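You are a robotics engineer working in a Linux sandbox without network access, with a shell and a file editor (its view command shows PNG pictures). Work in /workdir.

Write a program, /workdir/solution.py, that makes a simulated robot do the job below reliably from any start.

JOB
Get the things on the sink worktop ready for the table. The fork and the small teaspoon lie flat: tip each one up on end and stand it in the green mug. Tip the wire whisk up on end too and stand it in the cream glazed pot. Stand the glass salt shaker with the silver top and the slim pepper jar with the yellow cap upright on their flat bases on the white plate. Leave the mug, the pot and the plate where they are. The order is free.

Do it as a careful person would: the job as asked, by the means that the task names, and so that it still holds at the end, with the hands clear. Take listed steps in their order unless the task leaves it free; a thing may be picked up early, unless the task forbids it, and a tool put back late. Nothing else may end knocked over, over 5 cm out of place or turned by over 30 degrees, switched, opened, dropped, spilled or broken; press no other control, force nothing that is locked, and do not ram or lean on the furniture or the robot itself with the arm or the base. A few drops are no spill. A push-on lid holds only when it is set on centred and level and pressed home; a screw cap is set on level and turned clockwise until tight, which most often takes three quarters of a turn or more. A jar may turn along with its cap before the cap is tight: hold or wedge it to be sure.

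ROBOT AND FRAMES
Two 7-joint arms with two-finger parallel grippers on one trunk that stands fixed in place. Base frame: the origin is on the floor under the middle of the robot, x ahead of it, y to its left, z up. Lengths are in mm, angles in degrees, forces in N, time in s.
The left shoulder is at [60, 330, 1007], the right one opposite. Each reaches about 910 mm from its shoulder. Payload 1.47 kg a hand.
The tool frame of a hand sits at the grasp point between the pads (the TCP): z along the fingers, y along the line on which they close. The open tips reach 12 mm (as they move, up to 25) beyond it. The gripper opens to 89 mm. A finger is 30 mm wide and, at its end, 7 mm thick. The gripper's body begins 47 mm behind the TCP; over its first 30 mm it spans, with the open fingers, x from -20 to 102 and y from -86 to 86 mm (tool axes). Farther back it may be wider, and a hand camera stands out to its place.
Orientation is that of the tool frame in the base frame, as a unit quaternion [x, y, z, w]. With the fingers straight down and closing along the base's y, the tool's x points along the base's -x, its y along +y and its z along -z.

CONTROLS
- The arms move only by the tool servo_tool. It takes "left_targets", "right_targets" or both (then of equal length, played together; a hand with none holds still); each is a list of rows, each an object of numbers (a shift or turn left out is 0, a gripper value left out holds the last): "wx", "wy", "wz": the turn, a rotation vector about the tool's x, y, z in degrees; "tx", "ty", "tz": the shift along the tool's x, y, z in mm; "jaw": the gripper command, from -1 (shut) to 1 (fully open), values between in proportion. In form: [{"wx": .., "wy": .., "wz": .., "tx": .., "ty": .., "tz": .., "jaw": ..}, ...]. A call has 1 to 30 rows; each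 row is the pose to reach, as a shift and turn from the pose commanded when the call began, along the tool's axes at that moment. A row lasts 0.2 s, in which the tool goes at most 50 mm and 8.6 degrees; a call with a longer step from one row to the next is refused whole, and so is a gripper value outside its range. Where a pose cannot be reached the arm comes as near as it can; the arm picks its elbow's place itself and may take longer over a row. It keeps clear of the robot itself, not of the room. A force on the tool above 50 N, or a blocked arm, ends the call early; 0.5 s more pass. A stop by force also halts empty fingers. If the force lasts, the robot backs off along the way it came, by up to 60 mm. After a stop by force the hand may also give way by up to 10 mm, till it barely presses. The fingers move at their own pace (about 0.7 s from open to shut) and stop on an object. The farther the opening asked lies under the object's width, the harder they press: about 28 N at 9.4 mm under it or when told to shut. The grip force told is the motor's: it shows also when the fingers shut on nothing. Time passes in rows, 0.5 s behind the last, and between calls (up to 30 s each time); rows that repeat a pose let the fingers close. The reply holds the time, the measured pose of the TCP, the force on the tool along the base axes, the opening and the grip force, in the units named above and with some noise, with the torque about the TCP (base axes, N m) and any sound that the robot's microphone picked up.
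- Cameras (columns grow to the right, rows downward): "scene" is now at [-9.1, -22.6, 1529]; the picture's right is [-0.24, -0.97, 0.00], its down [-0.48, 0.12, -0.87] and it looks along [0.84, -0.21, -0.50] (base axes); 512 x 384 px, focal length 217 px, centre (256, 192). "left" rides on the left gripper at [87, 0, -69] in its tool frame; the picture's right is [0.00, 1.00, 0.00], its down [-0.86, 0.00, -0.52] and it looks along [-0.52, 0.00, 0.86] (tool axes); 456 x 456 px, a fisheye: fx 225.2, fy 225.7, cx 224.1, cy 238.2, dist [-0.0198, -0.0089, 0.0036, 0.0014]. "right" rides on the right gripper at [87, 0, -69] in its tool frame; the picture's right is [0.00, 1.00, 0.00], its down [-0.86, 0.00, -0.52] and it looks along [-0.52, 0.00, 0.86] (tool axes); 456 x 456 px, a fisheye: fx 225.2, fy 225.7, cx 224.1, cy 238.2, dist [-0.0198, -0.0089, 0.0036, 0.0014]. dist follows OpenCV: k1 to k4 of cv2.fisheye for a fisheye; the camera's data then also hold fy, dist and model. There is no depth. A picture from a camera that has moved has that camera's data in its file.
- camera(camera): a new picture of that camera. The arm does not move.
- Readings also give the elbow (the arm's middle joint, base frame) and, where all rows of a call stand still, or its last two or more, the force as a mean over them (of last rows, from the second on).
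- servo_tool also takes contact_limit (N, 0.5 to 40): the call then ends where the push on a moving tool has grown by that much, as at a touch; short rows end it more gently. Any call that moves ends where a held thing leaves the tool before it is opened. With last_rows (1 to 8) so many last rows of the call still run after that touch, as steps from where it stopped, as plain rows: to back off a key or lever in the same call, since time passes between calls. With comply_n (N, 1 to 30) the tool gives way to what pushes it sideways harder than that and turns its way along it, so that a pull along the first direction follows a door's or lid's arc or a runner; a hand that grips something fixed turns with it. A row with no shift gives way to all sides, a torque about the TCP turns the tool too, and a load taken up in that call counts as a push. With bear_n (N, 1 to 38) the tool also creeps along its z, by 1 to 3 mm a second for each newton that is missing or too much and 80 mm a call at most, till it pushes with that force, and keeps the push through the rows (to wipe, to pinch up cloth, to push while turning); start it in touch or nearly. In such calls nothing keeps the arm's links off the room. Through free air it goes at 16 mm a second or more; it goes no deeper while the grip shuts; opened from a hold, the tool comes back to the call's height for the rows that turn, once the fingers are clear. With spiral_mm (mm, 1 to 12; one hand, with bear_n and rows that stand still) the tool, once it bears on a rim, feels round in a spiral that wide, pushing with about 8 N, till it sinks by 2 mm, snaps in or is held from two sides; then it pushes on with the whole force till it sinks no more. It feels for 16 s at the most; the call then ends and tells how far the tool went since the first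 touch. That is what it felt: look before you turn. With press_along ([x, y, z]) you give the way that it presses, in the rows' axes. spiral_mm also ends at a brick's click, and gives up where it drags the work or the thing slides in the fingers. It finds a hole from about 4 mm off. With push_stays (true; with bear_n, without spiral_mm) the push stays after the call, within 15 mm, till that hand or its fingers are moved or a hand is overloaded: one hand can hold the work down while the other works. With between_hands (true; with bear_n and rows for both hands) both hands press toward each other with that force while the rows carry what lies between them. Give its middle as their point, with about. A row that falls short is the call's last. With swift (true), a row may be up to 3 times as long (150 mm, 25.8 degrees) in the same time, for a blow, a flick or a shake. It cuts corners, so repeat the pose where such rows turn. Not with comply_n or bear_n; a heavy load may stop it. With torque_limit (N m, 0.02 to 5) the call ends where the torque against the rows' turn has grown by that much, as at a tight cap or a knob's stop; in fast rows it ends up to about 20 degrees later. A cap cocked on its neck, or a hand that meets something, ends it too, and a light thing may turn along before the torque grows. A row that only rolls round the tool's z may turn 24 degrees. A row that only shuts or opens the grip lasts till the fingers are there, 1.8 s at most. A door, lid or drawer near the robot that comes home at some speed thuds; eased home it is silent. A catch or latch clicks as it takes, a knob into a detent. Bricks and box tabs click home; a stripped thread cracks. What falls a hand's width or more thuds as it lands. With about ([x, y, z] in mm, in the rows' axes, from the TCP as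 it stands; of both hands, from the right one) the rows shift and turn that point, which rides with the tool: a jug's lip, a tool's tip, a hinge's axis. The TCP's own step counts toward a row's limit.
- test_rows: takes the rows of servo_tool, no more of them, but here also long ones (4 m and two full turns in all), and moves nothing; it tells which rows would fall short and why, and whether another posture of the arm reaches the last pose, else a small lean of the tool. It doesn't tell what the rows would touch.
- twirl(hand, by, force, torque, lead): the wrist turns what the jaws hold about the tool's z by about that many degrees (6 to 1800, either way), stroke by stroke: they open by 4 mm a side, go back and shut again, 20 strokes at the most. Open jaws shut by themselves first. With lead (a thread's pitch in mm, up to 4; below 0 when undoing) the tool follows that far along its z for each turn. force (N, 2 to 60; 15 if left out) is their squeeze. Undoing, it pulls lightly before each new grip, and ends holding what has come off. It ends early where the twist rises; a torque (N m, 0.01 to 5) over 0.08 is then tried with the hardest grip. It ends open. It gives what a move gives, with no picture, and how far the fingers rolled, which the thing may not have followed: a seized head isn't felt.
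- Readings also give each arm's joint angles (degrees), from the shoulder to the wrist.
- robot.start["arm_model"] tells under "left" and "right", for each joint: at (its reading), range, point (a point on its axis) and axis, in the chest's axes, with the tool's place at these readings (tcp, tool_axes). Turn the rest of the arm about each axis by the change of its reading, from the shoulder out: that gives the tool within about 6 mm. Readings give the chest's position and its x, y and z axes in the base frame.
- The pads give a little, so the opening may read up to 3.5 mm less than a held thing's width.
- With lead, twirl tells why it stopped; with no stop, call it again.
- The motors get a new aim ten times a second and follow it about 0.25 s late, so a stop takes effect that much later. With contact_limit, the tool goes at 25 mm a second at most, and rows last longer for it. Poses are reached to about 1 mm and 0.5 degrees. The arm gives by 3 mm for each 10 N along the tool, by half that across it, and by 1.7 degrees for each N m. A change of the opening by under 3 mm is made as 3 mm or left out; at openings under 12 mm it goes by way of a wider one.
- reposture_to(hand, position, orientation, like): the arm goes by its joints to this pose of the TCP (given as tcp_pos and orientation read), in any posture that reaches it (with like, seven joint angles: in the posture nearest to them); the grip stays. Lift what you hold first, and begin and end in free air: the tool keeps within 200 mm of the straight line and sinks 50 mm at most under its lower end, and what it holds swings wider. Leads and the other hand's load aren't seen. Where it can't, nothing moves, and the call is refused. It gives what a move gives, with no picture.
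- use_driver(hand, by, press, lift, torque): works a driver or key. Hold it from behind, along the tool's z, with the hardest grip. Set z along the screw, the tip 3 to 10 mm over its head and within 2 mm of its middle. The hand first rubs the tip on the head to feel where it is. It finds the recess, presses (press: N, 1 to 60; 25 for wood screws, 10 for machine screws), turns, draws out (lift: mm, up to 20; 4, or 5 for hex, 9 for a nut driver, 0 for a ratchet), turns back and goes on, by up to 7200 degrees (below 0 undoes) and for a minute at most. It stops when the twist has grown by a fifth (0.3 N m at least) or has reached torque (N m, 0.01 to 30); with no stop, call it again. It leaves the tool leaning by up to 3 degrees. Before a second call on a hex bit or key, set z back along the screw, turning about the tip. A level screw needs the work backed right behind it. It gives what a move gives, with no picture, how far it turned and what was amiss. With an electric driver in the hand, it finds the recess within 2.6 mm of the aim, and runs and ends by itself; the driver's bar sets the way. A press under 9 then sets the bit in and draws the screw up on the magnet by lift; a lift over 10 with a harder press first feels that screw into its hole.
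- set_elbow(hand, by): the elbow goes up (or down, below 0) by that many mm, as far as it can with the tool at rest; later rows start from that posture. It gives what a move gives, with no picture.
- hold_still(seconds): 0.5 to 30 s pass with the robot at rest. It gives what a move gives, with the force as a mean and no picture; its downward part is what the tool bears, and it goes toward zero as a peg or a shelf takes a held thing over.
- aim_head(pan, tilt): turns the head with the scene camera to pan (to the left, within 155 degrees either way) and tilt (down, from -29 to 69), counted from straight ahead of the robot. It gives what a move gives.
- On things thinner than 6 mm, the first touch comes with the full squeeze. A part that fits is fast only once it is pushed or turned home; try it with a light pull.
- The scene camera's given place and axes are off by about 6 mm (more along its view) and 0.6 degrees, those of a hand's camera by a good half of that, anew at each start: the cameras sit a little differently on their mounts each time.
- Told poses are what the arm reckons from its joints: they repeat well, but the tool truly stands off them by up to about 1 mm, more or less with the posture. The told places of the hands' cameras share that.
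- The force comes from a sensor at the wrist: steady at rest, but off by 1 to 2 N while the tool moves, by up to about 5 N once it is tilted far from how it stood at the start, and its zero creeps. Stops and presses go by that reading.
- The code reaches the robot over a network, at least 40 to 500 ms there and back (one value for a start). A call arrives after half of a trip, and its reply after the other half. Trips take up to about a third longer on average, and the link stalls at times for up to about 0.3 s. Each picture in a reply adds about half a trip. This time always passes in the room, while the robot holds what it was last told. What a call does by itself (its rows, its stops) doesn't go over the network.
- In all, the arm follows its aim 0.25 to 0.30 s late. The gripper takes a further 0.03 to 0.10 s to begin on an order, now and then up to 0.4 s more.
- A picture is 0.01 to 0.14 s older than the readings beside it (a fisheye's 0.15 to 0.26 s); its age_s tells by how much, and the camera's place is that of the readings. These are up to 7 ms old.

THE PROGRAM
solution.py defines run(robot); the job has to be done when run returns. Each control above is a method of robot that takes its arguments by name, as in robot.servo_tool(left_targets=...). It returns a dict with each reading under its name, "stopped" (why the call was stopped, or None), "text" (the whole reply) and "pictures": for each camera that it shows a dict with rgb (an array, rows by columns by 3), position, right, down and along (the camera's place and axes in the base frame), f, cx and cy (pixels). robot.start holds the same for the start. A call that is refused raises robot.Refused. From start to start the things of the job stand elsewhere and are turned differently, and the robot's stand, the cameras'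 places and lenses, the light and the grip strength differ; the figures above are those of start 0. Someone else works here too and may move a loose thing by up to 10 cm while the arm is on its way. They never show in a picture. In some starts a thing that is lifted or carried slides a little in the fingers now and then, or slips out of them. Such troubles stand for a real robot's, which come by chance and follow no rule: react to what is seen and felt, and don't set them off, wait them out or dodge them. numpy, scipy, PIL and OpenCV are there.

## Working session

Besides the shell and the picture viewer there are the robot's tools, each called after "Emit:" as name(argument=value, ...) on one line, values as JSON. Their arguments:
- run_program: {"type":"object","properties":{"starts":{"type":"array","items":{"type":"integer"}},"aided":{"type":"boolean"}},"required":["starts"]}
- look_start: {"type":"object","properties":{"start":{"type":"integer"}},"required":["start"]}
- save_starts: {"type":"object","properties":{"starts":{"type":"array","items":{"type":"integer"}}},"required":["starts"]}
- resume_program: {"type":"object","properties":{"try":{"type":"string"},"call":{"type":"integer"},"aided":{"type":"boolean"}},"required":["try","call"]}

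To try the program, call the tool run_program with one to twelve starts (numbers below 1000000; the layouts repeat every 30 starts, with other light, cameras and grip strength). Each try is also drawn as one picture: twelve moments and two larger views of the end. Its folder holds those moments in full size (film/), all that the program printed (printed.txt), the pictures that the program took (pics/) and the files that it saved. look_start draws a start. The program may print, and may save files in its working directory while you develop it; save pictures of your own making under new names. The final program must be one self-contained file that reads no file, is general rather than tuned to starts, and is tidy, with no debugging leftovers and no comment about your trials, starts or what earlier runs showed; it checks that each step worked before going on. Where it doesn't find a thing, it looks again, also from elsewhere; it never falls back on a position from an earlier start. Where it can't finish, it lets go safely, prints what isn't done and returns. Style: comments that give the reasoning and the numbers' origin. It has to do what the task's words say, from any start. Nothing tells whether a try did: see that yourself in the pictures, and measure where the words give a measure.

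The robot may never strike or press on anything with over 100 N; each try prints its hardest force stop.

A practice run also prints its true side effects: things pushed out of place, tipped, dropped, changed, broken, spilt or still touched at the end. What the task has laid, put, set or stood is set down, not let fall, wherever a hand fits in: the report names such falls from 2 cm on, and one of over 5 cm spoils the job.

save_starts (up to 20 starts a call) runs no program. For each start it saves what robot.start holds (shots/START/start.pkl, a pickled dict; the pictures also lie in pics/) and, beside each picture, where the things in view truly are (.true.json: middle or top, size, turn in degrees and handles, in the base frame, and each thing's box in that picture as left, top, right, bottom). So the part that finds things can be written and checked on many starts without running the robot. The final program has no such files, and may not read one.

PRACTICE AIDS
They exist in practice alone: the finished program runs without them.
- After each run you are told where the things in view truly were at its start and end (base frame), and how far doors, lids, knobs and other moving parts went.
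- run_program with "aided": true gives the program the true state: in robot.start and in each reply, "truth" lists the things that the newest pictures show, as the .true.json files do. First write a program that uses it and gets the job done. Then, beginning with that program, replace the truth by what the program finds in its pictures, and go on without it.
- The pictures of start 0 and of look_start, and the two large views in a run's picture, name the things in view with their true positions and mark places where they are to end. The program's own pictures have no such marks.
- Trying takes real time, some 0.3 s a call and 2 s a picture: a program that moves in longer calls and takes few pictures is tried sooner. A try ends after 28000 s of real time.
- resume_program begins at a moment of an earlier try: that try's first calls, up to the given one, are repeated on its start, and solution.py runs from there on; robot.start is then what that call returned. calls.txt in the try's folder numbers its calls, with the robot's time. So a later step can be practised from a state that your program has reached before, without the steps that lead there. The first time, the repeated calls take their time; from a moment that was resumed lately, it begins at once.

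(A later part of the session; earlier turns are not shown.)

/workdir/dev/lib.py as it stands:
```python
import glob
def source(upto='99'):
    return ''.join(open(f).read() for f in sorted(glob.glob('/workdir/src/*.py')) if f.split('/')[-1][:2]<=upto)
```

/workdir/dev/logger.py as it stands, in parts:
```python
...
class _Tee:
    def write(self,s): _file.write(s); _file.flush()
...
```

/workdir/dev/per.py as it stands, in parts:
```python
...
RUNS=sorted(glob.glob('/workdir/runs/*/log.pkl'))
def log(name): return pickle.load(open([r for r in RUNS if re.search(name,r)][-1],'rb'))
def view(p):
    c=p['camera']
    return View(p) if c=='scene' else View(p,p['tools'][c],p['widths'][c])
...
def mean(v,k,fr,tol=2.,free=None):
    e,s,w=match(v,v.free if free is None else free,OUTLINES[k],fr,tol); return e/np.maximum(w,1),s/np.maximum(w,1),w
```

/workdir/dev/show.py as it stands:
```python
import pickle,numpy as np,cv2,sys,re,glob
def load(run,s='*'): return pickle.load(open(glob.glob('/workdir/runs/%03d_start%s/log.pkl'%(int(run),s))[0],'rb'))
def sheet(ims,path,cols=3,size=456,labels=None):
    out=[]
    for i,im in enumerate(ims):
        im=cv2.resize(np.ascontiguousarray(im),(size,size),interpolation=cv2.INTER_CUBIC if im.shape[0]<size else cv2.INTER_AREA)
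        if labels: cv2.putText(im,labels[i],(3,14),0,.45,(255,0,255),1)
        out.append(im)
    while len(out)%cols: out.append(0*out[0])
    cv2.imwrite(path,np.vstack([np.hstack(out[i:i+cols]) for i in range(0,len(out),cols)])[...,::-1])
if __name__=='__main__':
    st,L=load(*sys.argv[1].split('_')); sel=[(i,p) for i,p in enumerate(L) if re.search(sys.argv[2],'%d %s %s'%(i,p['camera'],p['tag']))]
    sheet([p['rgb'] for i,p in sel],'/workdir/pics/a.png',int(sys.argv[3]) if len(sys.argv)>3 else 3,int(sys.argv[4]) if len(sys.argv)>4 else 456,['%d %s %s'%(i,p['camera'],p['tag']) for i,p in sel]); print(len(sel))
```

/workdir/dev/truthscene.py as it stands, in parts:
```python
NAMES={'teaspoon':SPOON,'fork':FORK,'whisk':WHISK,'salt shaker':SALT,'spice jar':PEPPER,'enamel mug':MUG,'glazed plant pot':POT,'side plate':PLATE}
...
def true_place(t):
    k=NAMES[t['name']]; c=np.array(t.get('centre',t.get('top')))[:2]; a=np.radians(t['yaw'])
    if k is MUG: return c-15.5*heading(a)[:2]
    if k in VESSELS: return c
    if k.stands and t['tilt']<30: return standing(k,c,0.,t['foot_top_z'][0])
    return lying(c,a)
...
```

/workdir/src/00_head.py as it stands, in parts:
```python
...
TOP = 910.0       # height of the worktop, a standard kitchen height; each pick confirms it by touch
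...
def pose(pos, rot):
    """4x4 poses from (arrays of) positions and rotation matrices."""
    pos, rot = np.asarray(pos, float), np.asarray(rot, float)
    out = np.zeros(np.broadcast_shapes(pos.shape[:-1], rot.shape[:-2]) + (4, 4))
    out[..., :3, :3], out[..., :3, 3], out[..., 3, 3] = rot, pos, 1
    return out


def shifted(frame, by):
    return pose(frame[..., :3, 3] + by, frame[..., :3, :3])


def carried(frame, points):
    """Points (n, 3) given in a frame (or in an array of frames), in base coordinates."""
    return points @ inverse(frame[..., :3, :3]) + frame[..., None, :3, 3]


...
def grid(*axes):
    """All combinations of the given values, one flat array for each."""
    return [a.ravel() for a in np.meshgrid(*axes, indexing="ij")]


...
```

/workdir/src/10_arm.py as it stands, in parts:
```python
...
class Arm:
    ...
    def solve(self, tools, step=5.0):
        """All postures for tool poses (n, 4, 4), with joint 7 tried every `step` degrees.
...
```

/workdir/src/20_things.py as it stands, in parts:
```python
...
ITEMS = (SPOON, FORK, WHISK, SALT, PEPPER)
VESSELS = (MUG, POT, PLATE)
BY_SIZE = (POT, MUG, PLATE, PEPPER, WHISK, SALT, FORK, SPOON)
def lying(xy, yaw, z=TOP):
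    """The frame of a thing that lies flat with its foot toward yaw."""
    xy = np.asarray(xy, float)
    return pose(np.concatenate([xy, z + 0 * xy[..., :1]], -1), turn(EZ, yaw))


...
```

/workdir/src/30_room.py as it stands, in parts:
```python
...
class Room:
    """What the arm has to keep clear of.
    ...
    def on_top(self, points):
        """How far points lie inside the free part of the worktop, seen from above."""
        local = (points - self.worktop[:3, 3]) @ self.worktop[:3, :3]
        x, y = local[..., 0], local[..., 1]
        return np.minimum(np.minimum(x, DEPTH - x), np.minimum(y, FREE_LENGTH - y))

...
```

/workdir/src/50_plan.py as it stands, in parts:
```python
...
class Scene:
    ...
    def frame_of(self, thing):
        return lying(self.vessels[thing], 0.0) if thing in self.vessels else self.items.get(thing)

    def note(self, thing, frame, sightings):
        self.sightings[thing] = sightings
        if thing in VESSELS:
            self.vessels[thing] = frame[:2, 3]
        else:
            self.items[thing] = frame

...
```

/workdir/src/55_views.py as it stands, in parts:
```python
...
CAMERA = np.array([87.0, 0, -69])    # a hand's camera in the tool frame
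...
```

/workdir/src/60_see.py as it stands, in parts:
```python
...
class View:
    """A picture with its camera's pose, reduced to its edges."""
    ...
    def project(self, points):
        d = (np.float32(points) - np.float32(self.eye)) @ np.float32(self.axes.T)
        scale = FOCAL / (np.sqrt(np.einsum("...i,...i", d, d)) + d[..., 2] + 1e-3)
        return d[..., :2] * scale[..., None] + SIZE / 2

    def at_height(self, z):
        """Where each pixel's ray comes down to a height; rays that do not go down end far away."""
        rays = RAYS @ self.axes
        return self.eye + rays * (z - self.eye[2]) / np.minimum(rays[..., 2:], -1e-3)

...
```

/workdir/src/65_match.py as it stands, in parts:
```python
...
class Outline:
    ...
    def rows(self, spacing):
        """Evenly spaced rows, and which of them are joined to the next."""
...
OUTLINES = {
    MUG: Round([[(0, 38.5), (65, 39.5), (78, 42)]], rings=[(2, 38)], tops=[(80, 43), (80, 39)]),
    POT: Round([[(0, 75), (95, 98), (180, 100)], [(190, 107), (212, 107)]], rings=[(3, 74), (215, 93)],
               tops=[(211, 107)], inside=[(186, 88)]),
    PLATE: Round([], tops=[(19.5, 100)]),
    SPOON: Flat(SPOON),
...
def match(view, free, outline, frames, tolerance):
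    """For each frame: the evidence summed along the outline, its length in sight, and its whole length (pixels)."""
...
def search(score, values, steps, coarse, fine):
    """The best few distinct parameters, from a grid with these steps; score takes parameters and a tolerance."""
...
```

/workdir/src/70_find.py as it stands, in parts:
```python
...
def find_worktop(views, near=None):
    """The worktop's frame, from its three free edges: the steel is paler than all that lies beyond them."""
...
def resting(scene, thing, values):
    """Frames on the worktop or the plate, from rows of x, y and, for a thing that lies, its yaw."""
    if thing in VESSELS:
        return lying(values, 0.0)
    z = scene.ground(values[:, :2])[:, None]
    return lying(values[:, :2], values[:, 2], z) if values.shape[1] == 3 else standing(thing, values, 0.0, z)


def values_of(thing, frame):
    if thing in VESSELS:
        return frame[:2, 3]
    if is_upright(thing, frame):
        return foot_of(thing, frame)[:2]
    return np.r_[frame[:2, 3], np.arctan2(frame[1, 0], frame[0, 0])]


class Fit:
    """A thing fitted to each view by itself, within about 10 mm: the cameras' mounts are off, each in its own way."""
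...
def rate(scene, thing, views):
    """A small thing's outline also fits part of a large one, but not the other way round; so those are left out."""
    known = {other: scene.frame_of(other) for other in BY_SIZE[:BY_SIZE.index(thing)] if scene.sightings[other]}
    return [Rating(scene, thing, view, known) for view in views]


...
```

View /workdir/pics/a.png

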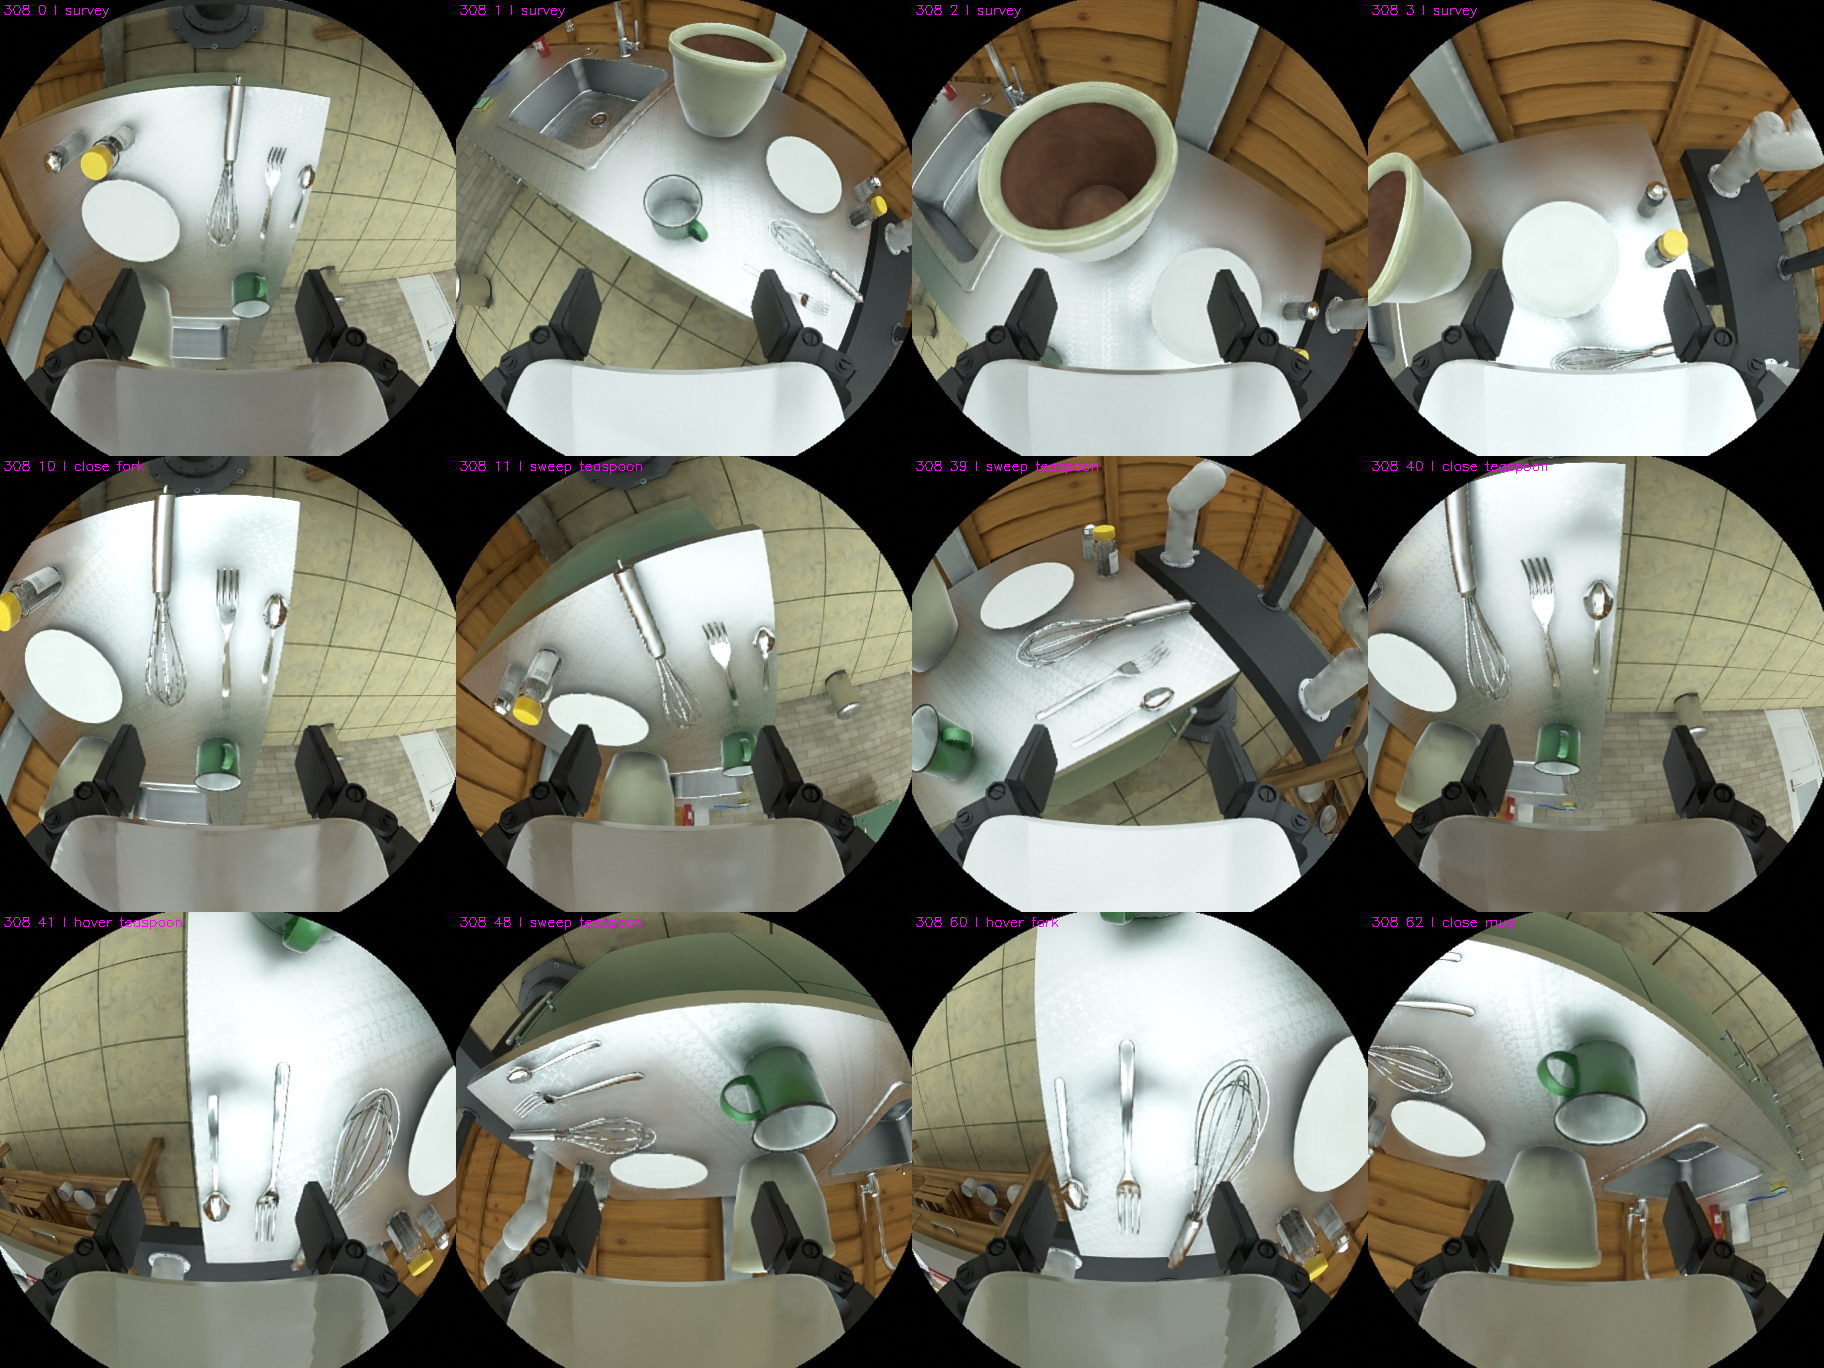

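```bash
cd /workdir/dev; cat truthscene.py | head -60; cat > t_mask.py <<'E'
from per import *
st,L=log(sys.argv[1])
vs=[View(p) if c=='scene' else View(p,pose(st[c+'_tcp_pos'],Rotation.from_quat(st[c+'_orientation']).as_matrix())) for c,p in st['pictures'].items()]
w0=find_worktop(vs)[0]; sv=[view(p) for p in L[:4]]; w=find_worktop(sv,w0)[0]
f=lambda w:(w[:2,3].round(1),np.degrees(np.arctan2(w[1,0],w[0,0])).round(1))
print(f(w0),f(w),[f(find_worktop([v],w)[0]) for v in sv])
ims=[]
for i in map(int,sys.argv[2:]):
    v=view(L[i]); ins=Room(w).on_top(v.at_height(TOP)); im=np.clip(v.rgb,0,255).astype('u1').copy()
    im[np.abs(ins)<1]=(255,0,0); im[np.abs(ins-14)<1]=(0,0,255); ims.append(im)
sheet(ims,'/workdir/pics/a.png',3,600)
E
python3 t_mask.py 020_start308 0 1 10 11 41 48
```

```text
NAMES={'teaspoon':SPOON,'fork':FORK,'whisk':WHISK,'salt shaker':SALT,'spice jar':PEPPER,'enamel mug':MUG,'glazed plant pot':POT,'side plate':PLATE}
CORNER={0:([455,-492],0),3:([450,-285],0),6:([458,-288],0)}
def true_place(t):
    k=NAMES[t['name']]; c=np.array(t.get('centre',t.get('top')))[:2]; a=np.radians(t['yaw'])
    if k is MUG: return c-15.5*heading(a)[:2]
    if k in VESSELS: return c
    if k.stands and t['tilt']<30: return standing(k,c,0.,t['foot_top_z'][0])
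    return lying(c,a)
def true_worktop(front):
    return pose([*front,TOP],np.eye(3)) if front else pose([335,180,TOP],turn(EZ,-np.pi/2))
def true_scene(truth,front,arms):
    sc=Scene(true_worktop(front),arms)
    for t in truth:
        if t['name'] in NAMES:
            k=NAMES[t['name']]; (sc.vessels if k in VESSELS else sc.items)[k]=true_place(t)
    return sc
(array([356.3, 185.5]), np.float64(-90.0)) (array([356.5, 179.7]), np.float64(-89.4)) [(array([362.2, 192.2]), np.float64(-90.5)), (array([375.6, 192.1]), np.float64(-90.6)), (array([367. , 186.5]), np.float64(-89.7)), (array([358.9, 177.2]), np.float64(-89.4))]
```

View /workdir/pics/a.png

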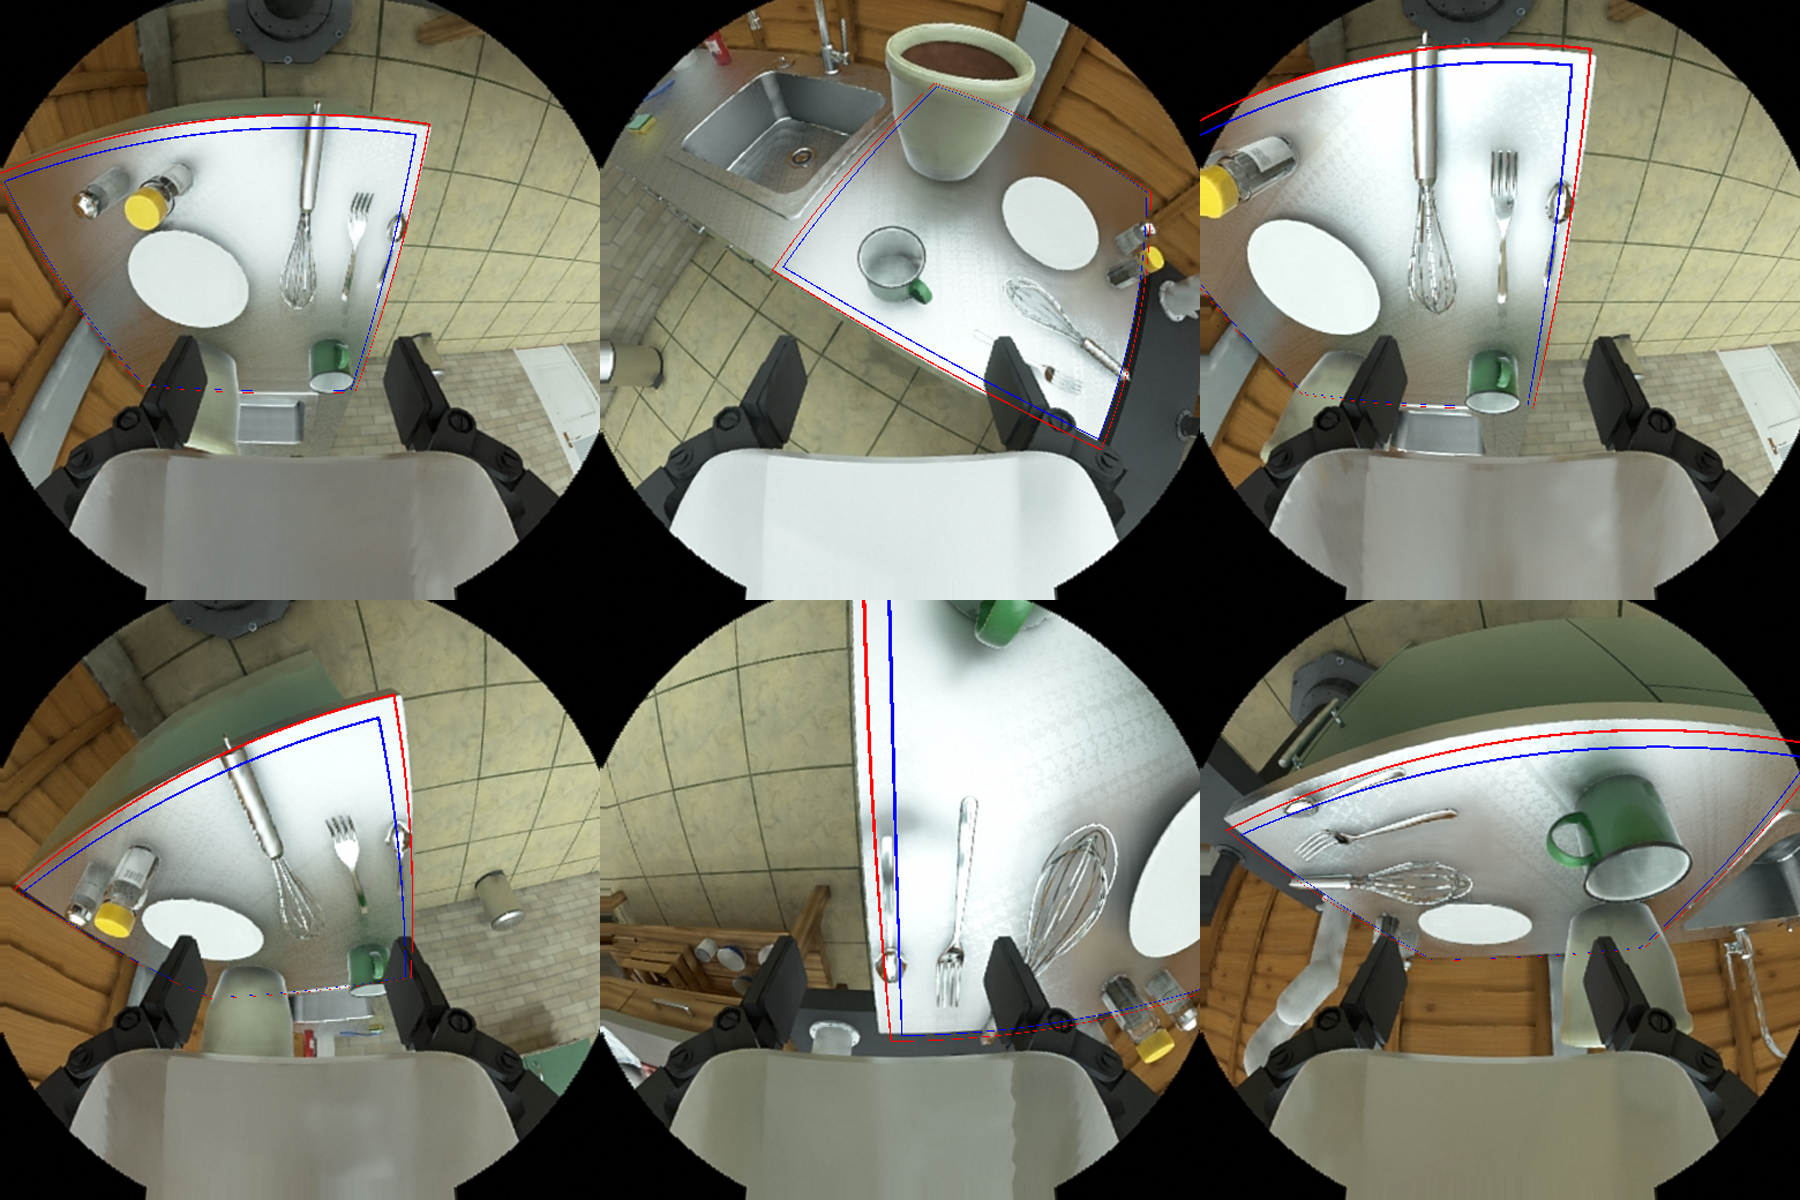

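```bash
cd /workdir/dev; cat > c_obs.py <<'E'
# per-view local fits, beside the truth
from per import *
import os
from multiprocessing import Pool
def job(r):
    st,L=pickle.load(open(r,'rb')); out=[]
    vs=[View(p) if c=='scene' else View(p,pose(st[c+'_tcp_pos'],Rotation.from_quat(st[c+'_orientation']).as_matrix())) for c,p in st['pictures'].items()]
    w=find_worktop(vs)[0]
    class S(Scene):
        def __init__(s): s.worktop=w; s.vessels={}; s.items={}; s.sightings=dict.fromkeys(BY_SIZE,0)
    for i,p in enumerate(L[:45]):
        if p['tag'].split()[0] not in('survey','close','hover','check','sweep'): continue
        v=view(p); sc=S()
        for t in p['truth']:
            k=NAMES.get(t['name'])
            if k is None or t.get('yaw') is None: continue
            if k in ITEMS and (t['foot_top_z'][1]-TOP>120 or (not k.stands and t['foot_top_z'][1]-TOP>60)): continue
            tr=true_place(t); sc.note(k,lying(tr,0.) if k in VESSELS else tr,2)
        for k in BY_SIZE:
            if not sc.sightings[k]: continue
            fr=sc.frame_of(k); val=values_of(k,fr)
            if np.linalg.norm(fr[:3,3]-v.eye)>650: continue
            rt=rate(sc,k,[v])[0]
            if rt(fr[None],3)[1,0]<0.6: continue
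            ax=[np.arange(-16,17,4.)]*2+[np.array([-.04,0,.04])]*(len(val)==3)
            g=val+np.stack(grid(*ax),-1); b=g[np.argmax(rt(resting(sc,k,g),3.5)[0])]
            f=Fit(sc,[rt],b)
            out.append(dict(i=i,hand=p['camera'],tag=p['tag'],thing=k.name,true=val,fit=f.values,q=f.quality,seen=f.seen,eye=v.eye,tool=p['tools'][p['camera']],z=carried(fr,OUTLINES[k].middle[None])[0,2]))
    return r,out
if __name__=='__main__':
    rs=[r for r in RUNS if re.search(sys.argv[1],r)]
    pickle.dump(dict(Pool(2).map(job,rs,1)),open('obs.pkl','wb'))
E
time python3 c_obs.py '/0(19|20)_'
cat > c_fit.py <<'E'
import pickle,numpy as np
np.set_printoptions(precision=1,suppress=True,linewidth=170)
O=pickle.load(open('obs.pkl','rb'))
def jac(o,m):
    R=o['tool'][:3,:3]; d=np.r_[m,o['z']]-o['eye']
    P=np.c_[np.eye(2),-d[:2]/d[2]]
    return np.c_[P@R, P@np.cross(R.T,d).T*np.pi/180]   # true = fit + J delta
allr={}
for r,obs in O.items():
  for h in('left','right'):
    os_=[o for o in obs if o['hand']==h and o['q']>0.13]
    if len(os_)<6: continue
    J=np.vstack([jac(o,o['true'][:2]) for o in os_]); e=np.concatenate([(o['true']-o['fit'])[:2] for o in os_])
    w=np.repeat([1/(1+np.linalg.norm(np.r_[o['true'][:2],o['z']]-o['eye'])/300) for o in os_],2); w0=w
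    for _ in range(4):
        d=np.linalg.solve(J.T@(w[:,None]**2*J)+np.diag(1/np.array([4,4,4,.5,.5,.5])**2),J.T@(w**2*e)); res=e-J@d; w=w0/np.sqrt(1+(res*w0/1.5)**2)
    print(r[14:-8],h,len(os_),'d',d,'rms before %.1f after %.1f'%(np.sqrt((e**2).mean()),np.sqrt((res**2).mean())),'med %.1f %.1f'%(np.median(abs(e)),np.median(abs(res))))
    for o,x in zip(os_,res.reshape(-1,2)):
        u=(np.r_[o['true'][:2]]-o['eye'][:2]); u/=np.linalg.norm(u)
        a=np.array([np.cos(o['true'][2]),np.sin(o['true'][2])]) if len(o['true'])==3 else u
        allr.setdefault(o['thing'],[]).append([x@u,x@a,a[0]*x[1]-a[1]*x[0]])
for k,v in allr.items(): print(k,len(v),'radial,along,across mean',np.mean(v,0),'sd',np.std(v,0))
E
python3 c_fit.py
```

```text
019_start103 left 67 d [ 1.3  1.9  2.4  0.2 -0.3  0.1] rms before 2.3 after 1.7 med 1.5 0.9
019_start103 right 16 d [ 1.3 -1.7 -4.6  0.   0.   0.2] rms before 3.6 after 3.0 med 2.5 1.9
019_start116 left 62 d [-0.9  0.8 -1.3 -0.1 -0.   0. ] rms before 3.1 after 2.4 med 1.6 1.1
019_start116 right 17 d [-0.6  1.   4.7 -0.1 -0.4  0.3] rms before 4.8 after 3.7 med 3.0 2.2
019_start96 left 59 d [-2.6  2.1 -1.5  0.3 -0.1 -0.2] rms before 3.7 after 2.0 med 3.0 0.9
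019_start96 right 41 d [-1.6  0.9  0.5 -0.1 -0.2 -0. ] rms before 4.0 after 2.4 med 2.5 1.4
019_start97 left 68 d [-1.1  1.9 -0.9 -0.1 -0.2  0.5] rms before 4.8 after 2.3 med 2.5 1.1
019_start97 right 25 d [-0.9  4.2 -4.7  0.2  0.4 -0.3] rms before 5.8 after 3.7 med 4.0 2.0
020_start300 right 74 d [-0.1  2.9  0.2  0.1 -0.   0.2] rms before 2.4 after 1.9 med 1.5 1.1
020_start301 left 23 d [ 2.6 -1.4  1.  -0.2 -0.4  0.1] rms before 2.2 after 1.8 med 1.5 1.3
020_start301 right 49 d [-2.7 -5.3  6.  -0.3 -0.4  0.2] rms before 5.6 after 2.8 med 3.7 1.1
020_start302 left 32 d [-0.1  1.   2.2 -0.2 -0.2 -0. ] rms before 2.9 after 1.7 med 1.6 1.2
020_start302 right 61 d [ 3.4  2.  -6.2 -0.1 -0.   0.1] rms before 5.1 after 2.9 med 3.1 1.4
020_start303 left 51 d [-0.6  2.7  0.7 -0.1  0.1  0.4] rms before 3.0 after 2.0 med 1.9 1.3
020_start303 right 36 d [-0.8  4.   1.3 -0.1 -0.1 -0.1] rms before 4.1 after 2.1 med 3.4 1.4
020_start304 left 59 d [ 2.6 -1.  -1.   0.3 -0.3  0. ] rms before 3.3 after 2.3 med 2.1 0.7
020_start304 right 20 d [-0.3 -0.7  3.2  0.  -0.5 -0.1] rms before 2.4 after 1.1 med 2.1 0.8
020_start305 left 74 d [ 1.9 -1.5 -1.8  0.1 -0.5  0.1] rms before 4.2 after 1.9 med 2.0 0.9
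020_start305 right 19 d [-5.5 -3.3  5.  -0.6  0.1  0.1] rms before 4.8 after 3.2 med 3.4 1.4
020_start306 left 61 d [-0.1 -0.5 -0.4  0.2  0.  -0.1] rms before 2.6 after 2.1 med 1.6 1.0
020_start306 right 27 d [-3.4  5.  -1.6 -0.   0.1 -0.2] rms before 7.4 after 3.3 med 5.6 0.8
020_start307 left 17 d [ 1.9  4.1 -1.6 -0.2 -0.4  0.2] rms before 4.4 after 1.6 med 4.0 0.6
020_start307 right 62 d [ 0.8  0.1  3.7  0.4 -0.1 -0.1] rms before 3.8 after 2.1 med 1.9 1.4
020_start308 left 78 d [-2.7  3.  -6.3 -0.  -0.1 -0.2] rms before 7.3 after 2.0 med 5.5 0.9
020_start308 right 47 d [-1.7  0.9 -1.3 -0.2 -0.2  0.1] rms before 5.1 after 3.1 med 3.2 1.3
020_start309 left 87 d [ 3.   0.6 -0.4  0.   0.  -0.3] rms before 3.7 after 1.9 med 2.4 0.8
020_start309 right 14 d [ 3.  -0.8 -0.1  0.  -0.5  0.1] rms before 2.1 after 1.2 med 1.5 0.7
020_start310 left 40 d [-0.8  3.2 -3.  -0.2 -0.2 -0.2] rms before 5.4 after 2.3 med 4.3 1.3
020_start310 right 38 d [ 4.6 -1.  -8.3 -0.3 -0.2  0.3] rms before 7.8 after 3.0 med 3.1 1.5
020_start311 left 23 d [ 1.3  1.  -1.6 -0.1 -0.2 -0.2] rms before 3.6 after 1.7 med 2.8 1.0
020_start311 right 49 d [ 1.2  2.  -0.6  0.1 -0.2 -0.1] rms before 2.4 after 2.1 med 1.9 1.2
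mug 245 radial,along,across mean [ 2.3  2.3 -0.3] sd [2.1 2.1 1.8]
plate 321 radial,along,across mean [-0.2 -0.2  0.1] sd [1.6 1.6 1.4]
pepper jar 165 radial,along,across mean [0.9 0.9 0.2] sd [2.9 2.9 0.9]
salt shaker 149 radial,along,across mean [-0.4 -0.4 -0.1] sd [2.2 2.2 1. ]
teaspoon 80 radial,along,across mean [ 0.   0.9 -0.1] sd [2.  2.1 1.3]
pot 160 radial,along,across mean [-1.2 -1.2 -0.3] sd [3.2 3.2 1.6]
whisk 151 radial,along,across mean [-1.  -1.8  1.2] sd [3.1 3.3 1.9]
fork 125 radial,along,across mean [ 0.8 -2.1  0.1] sd [2.8 2.7 1.5]
real	1m33.376s
user	3m3.035s
sys	0m1.684s
```

```bash
cd /workdir/dev; cat > t_grip.py <<'E'
from per import *
ims=[];lab=[]
for n,h in (('308','left'),('301','right'),('310','right'),('306','left'),('305','right'),('306','right')):
    st,L=log('020_start'+n); p=st['pictures'][h]
    v=View(p,pose(st[h+'_tcp_pos'],Rotation.from_quat(st[h+'_orientation']).as_matrix()))
    im=np.clip(v.rgb,0,255).astype('u1').copy(); im[::40]=im[::40]//2+np.uint8([120,0,0]); im[:,20::40]=im[:,20::40]//2+np.uint8([120,0,0]); ims.append(im); lab.append(n+h)
sheet(ims,'/workdir/pics/a.png',3,620,lab)
E
python3 t_grip.py
```

```text
(no output)
```

View /workdir/pics/a.png

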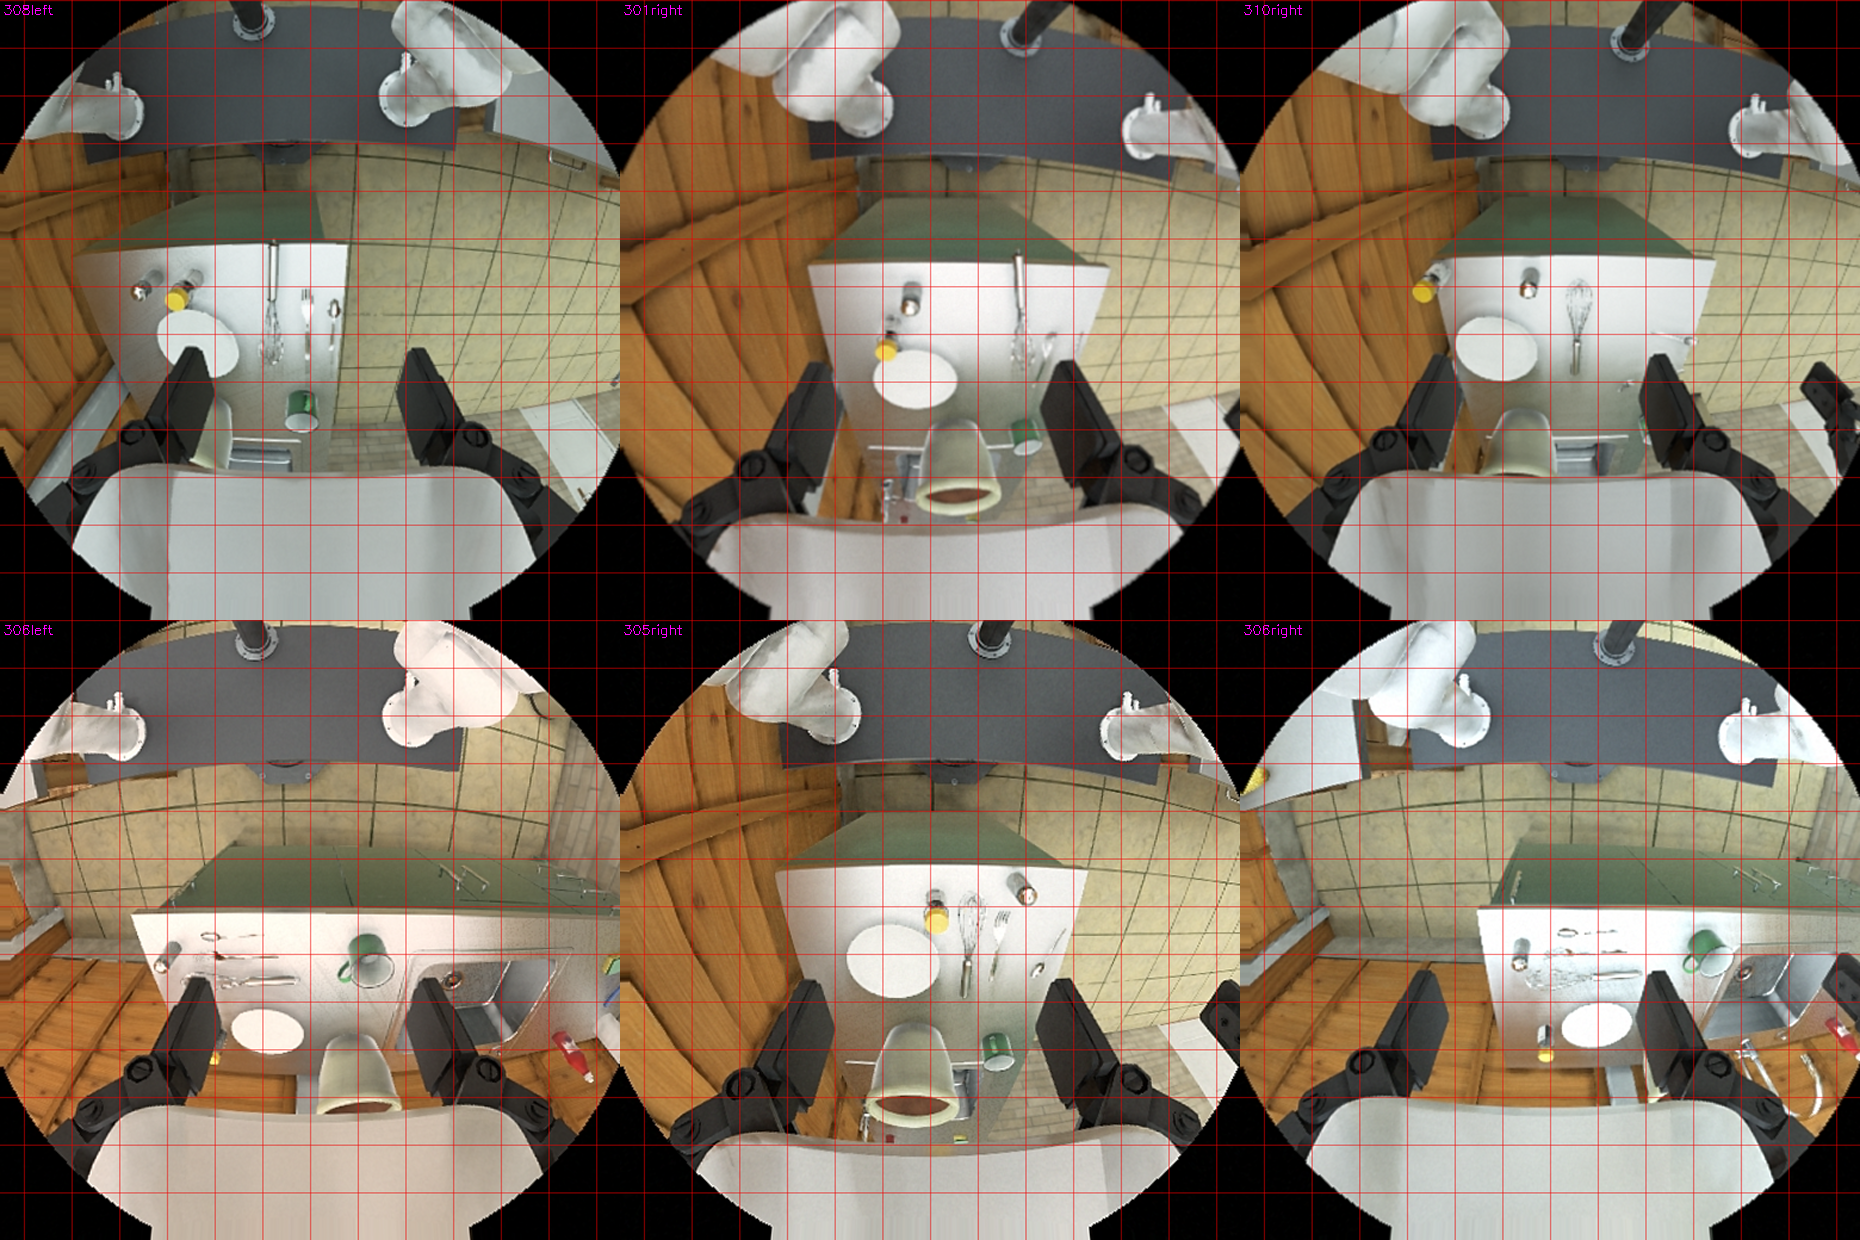

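```bash
cd /workdir/dev; cat >> c_fit.py <<'E'
E
python3 - <<'E'
import re
s=open('/workdir/dev/c_fit.py').read()
s=s.replace("allr={}","allr={};D={}").replace("    print(r[14:-8],h","    D[r,h]=d,len(os_)\n    print(r[14:-8],h")+"pickle.dump(D,open('mounts.pkl','wb'))\n"
open('/workdir/dev/c_fit.py','w').write(s)
E
python3 c_fit.py >/dev/null
cat > c_fing.py <<'E'
from per import *
D=pickle.load(open('mounts.pkl','rb'))
V=[]
for (r,h),(d,n) in D.items():
    st,L=pickle.load(open(r,'rb')); tool=pose(st[h+'_tcp_pos'],Rotation.from_quat(st[h+'_orientation']).as_matrix())
    V.append((r[14:-8]+h[0],View(st['pictures'][h]),tool,d,n))
class F(Outline):
    def trace(s,rows,frames,eye): return carried(frames,rows),np.ones((len(frames),len(rows)),bool)
def model(P): return F([P,P*[1,-1,1]],np.zeros(3),60)
def sc(m,v,tool,values,tol):
    e,_,w=match(v,v.free,m,shifted(tool,-values@tool[:3,:3].T),tol); return e/w
P=np.array([(15,57,-25),(15,51.5,12),(15,44.5,12),(-15,44.5,12),(-15,44.5,-30)],float)
G=np.stack(grid(*[np.arange(-12,13,2.)]*3),-1)
def fit(P):
    m=model(P); return [search(lambda x,t:sc(m,v,tool,x,t),G,(2,2,2),1.5,0.6)[0] for _,v,tool,_,_ in V]
# offsets that the truth gives, as seen at the fingers' distance
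T=np.array([d[:3]+np.cross(np.radians(d[3:]),np.array([0,0,0])-CAMERA) for *_,d,n in V]); W=np.array([n for *_,n in V],float)
X=T.copy()
for it in range(4):
    tol=[2,1,.6,.6][it]
    def total(P): m=model(P); return np.mean([sc(m,v,tool,x[None],tol)[0] for (_,v,tool,_,_),x in zip(V,X)])
    for step in ([3,1.5],[1,.5],[.6,.3],[.4,.2])[it]:
      for rep in range(2):
        for i in range(5):
            for ax in ((1,) if i in(0,) else (0,1) if i==4 else (1,2)):
                c=[P+0 for _ in range(3)]; c[1][i,ax]+=step; c[2][i,ax]-=step
                P=max(c,key=total)
    X=np.array(fit(P)); b=np.average(X-T,0,W); 
    print(it,P.round(1).tolist(),total(P),'bias',b,'sd',np.sqrt(np.average((X-T-b)**2,0,W)),'mean',X.mean(0))
    if it<3: P=P-b*[1,0,1]; X=X-b*[1,0,1]
ims=[];m=model(P)
for (n,v,tool,d,k),x,t in zip(V,X,T):
    print(n,k,x,t,sc(m,v,tool,x[None],.6))
    if len(ims)<6:
        im=np.clip(v.rgb,0,255).astype('u1')[260:440,120:400]; im=cv2.resize(im,None,fx=3,fy=3,interpolation=cv2.INTER_CUBIC)
        for q in (v.project(carried(shifted(tool,-tool[:3,:3]@x),m.rows(2)[0]))-[120,260])*3+1: cv2.circle(im,tuple(q.round().astype(int).tolist()),1,(255,0,0),-1)
        ims.append(im)
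cv2.imwrite('/workdir/pics/a.png',np.vstack([np.hstack(ims[k:k+2]) for k in (0,2)])[...,::-1])
E
time python3 c_fing.py
```

```text
0 [[15.0, 52.5, -25.0], [15.0, 51.5, 10.5], [15.0, 44.5, 12.0], [-15.0, 44.5, 10.5], [-12.0, 44.5, -30.0]] 0.3482385907431097 bias [-0.67 -0.27  0.09] sd [1.42 0.91 1.25] mean [-0.88  0.69 -0.9 ]
1 [[15.7, 53.0, -25.1], [15.7, 51.5, 9.9], [15.7, 44.5, 10.9], [-14.3, 44.0, 10.4], [-11.8, 44.0, -30.1]] 0.4314782270209834 bias [-0.16 -0.28 -0.14] sd [1.36 0.94 1.12] mean [-0.36  0.69 -1.14]
2 [[15.8, 53.0, -25.0], [15.8, 51.5, 10.0], [15.8, 44.5, 11.0], [-14.2, 44.0, 10.5], [-11.7, 44.0, -30.0]] 0.4410250323676088 bias [ 0.08 -0.28 -0.13] sd [1.37 0.91 1.15] mean [-0.14  0.69 -1.1 ]
3 [[15.7, 53.0, -24.8], [15.7, 51.5, 10.2], [15.7, 44.5, 11.2], [-14.3, 44.0, 10.7], [-11.8, 44.0, -29.8]] 0.44080025923149846 bias [-0.04 -0.3   0.11] sd [1.38 0.92 1.18] mean [-0.25  0.67 -0.9 ]
019_start103l 67 [0.38 1.   3.25] [0.92 1.52 1.94] [0.46]
019_start103r 16 [ 1.   -1.26 -8.53] [ 1.34 -1.97 -4.55] [0.39]
019_start116l 62 [-0.89  0.74 -1.03] [-0.91  0.85 -1.32] [0.48]
019_start116r 17 [-2.78 -2.22  1.78] [-1.12  0.7   4.05] [0.44]
019_start96l 59 [-1.62  1.   -1.62] [-2.74  2.14 -1.63] [0.37]
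019_start96r 41 [-2.    1.62 -1.62] [-1.77  1.05  0.26] [0.49]
019_start97l 68 [ 0.    1.26 -1.22] [-1.37  1.26 -1.22] [0.44]
019_start97r 25 [ 1.89  2.74 -7.26] [-0.36  4.41 -4.08] [0.4]
020_start300r 74 [-0.36  2.74  0.03] [-0.1   2.46  0.16] [0.4]
020_start301l 23 [ 2.38 -0.38 -0.49] [ 2.07 -1.28  0.4 ] [0.48]
020_start301r 49 [-4.38 -6.    5.62] [-3.1  -5.33  5.44] [0.42]
020_start302l 32 [-1.26  1.78  3.51] [-0.29  1.18  1.97] [0.45]
020_start302r 61 [ 4.97  0.38 -6.2 ] [ 3.37  2.04 -6.3 ] [0.39]
020_start303l 51 [ 3.    1.62 -0.14] [-0.51  2.15  0.83] [0.42]
020_start303r 36 [-1.86  3.62  1.78] [-0.87  4.22  1.16] [0.47]
020_start304l 59 [ 0.74 -2.22 -0.49] [ 2.28 -1.39 -1.41] [0.48]
020_start304r 20 [0.64 0.38 3.  ] [-1.   -0.57  2.39] [0.43]
020_start305l 74 [ 0.38 -2.38 -1.36] [ 1.33 -1.74 -2.6 ] [0.46]
020_start305r 19 [-6.38 -1.21  6.11] [-5.44 -2.83  5.05] [0.47]
020_start306l 61 [ 2.   -1.84 -1.36] [-0.03 -0.68 -0.4 ] [0.41]
020_start306r 27 [-3.26  5.   -2.84] [-3.33  5.36 -1.46] [0.47]
020_start307l 17 [-1.11  4.62 -1.36] [ 1.46  4.1  -2.19] [0.44]
020_start307r 62 [1.21 0.   4.64] [ 0.69 -0.19  3.54] [0.42]
020_start308l 78 [-3.    1.89 -7.21] [-2.89  3.35 -6.53] [0.46]
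020_start308r 47 [-2.75  3.   -0.58] [-1.97  1.1  -1.69] [0.45]
020_start309l 87 [2.42 1.47 0.04] [ 3.06  0.98 -0.3 ] [0.47]
020_start309r 14 [ 0.58 -2.74 -0.58] [ 2.41 -1.02 -0.83] [0.44]
020_start310l 40 [-2.84  3.89 -2.38] [-1.11  3.81 -3.28] [0.48]
020_start310r 38 [ 4.38 -0.64 -7.59] [ 4.32 -1.16 -8.64] [0.38]
020_start311l 23 [ 2.64  2.16 -4.75] [ 1.03  1.44 -1.9 ] [0.45]
020_start311r 49 [-1.86  0.79  1.03] [ 0.94  1.96 -0.95] [0.46]
real	0m16.941s
user	0m16.148s
sys	0m1.286s
```

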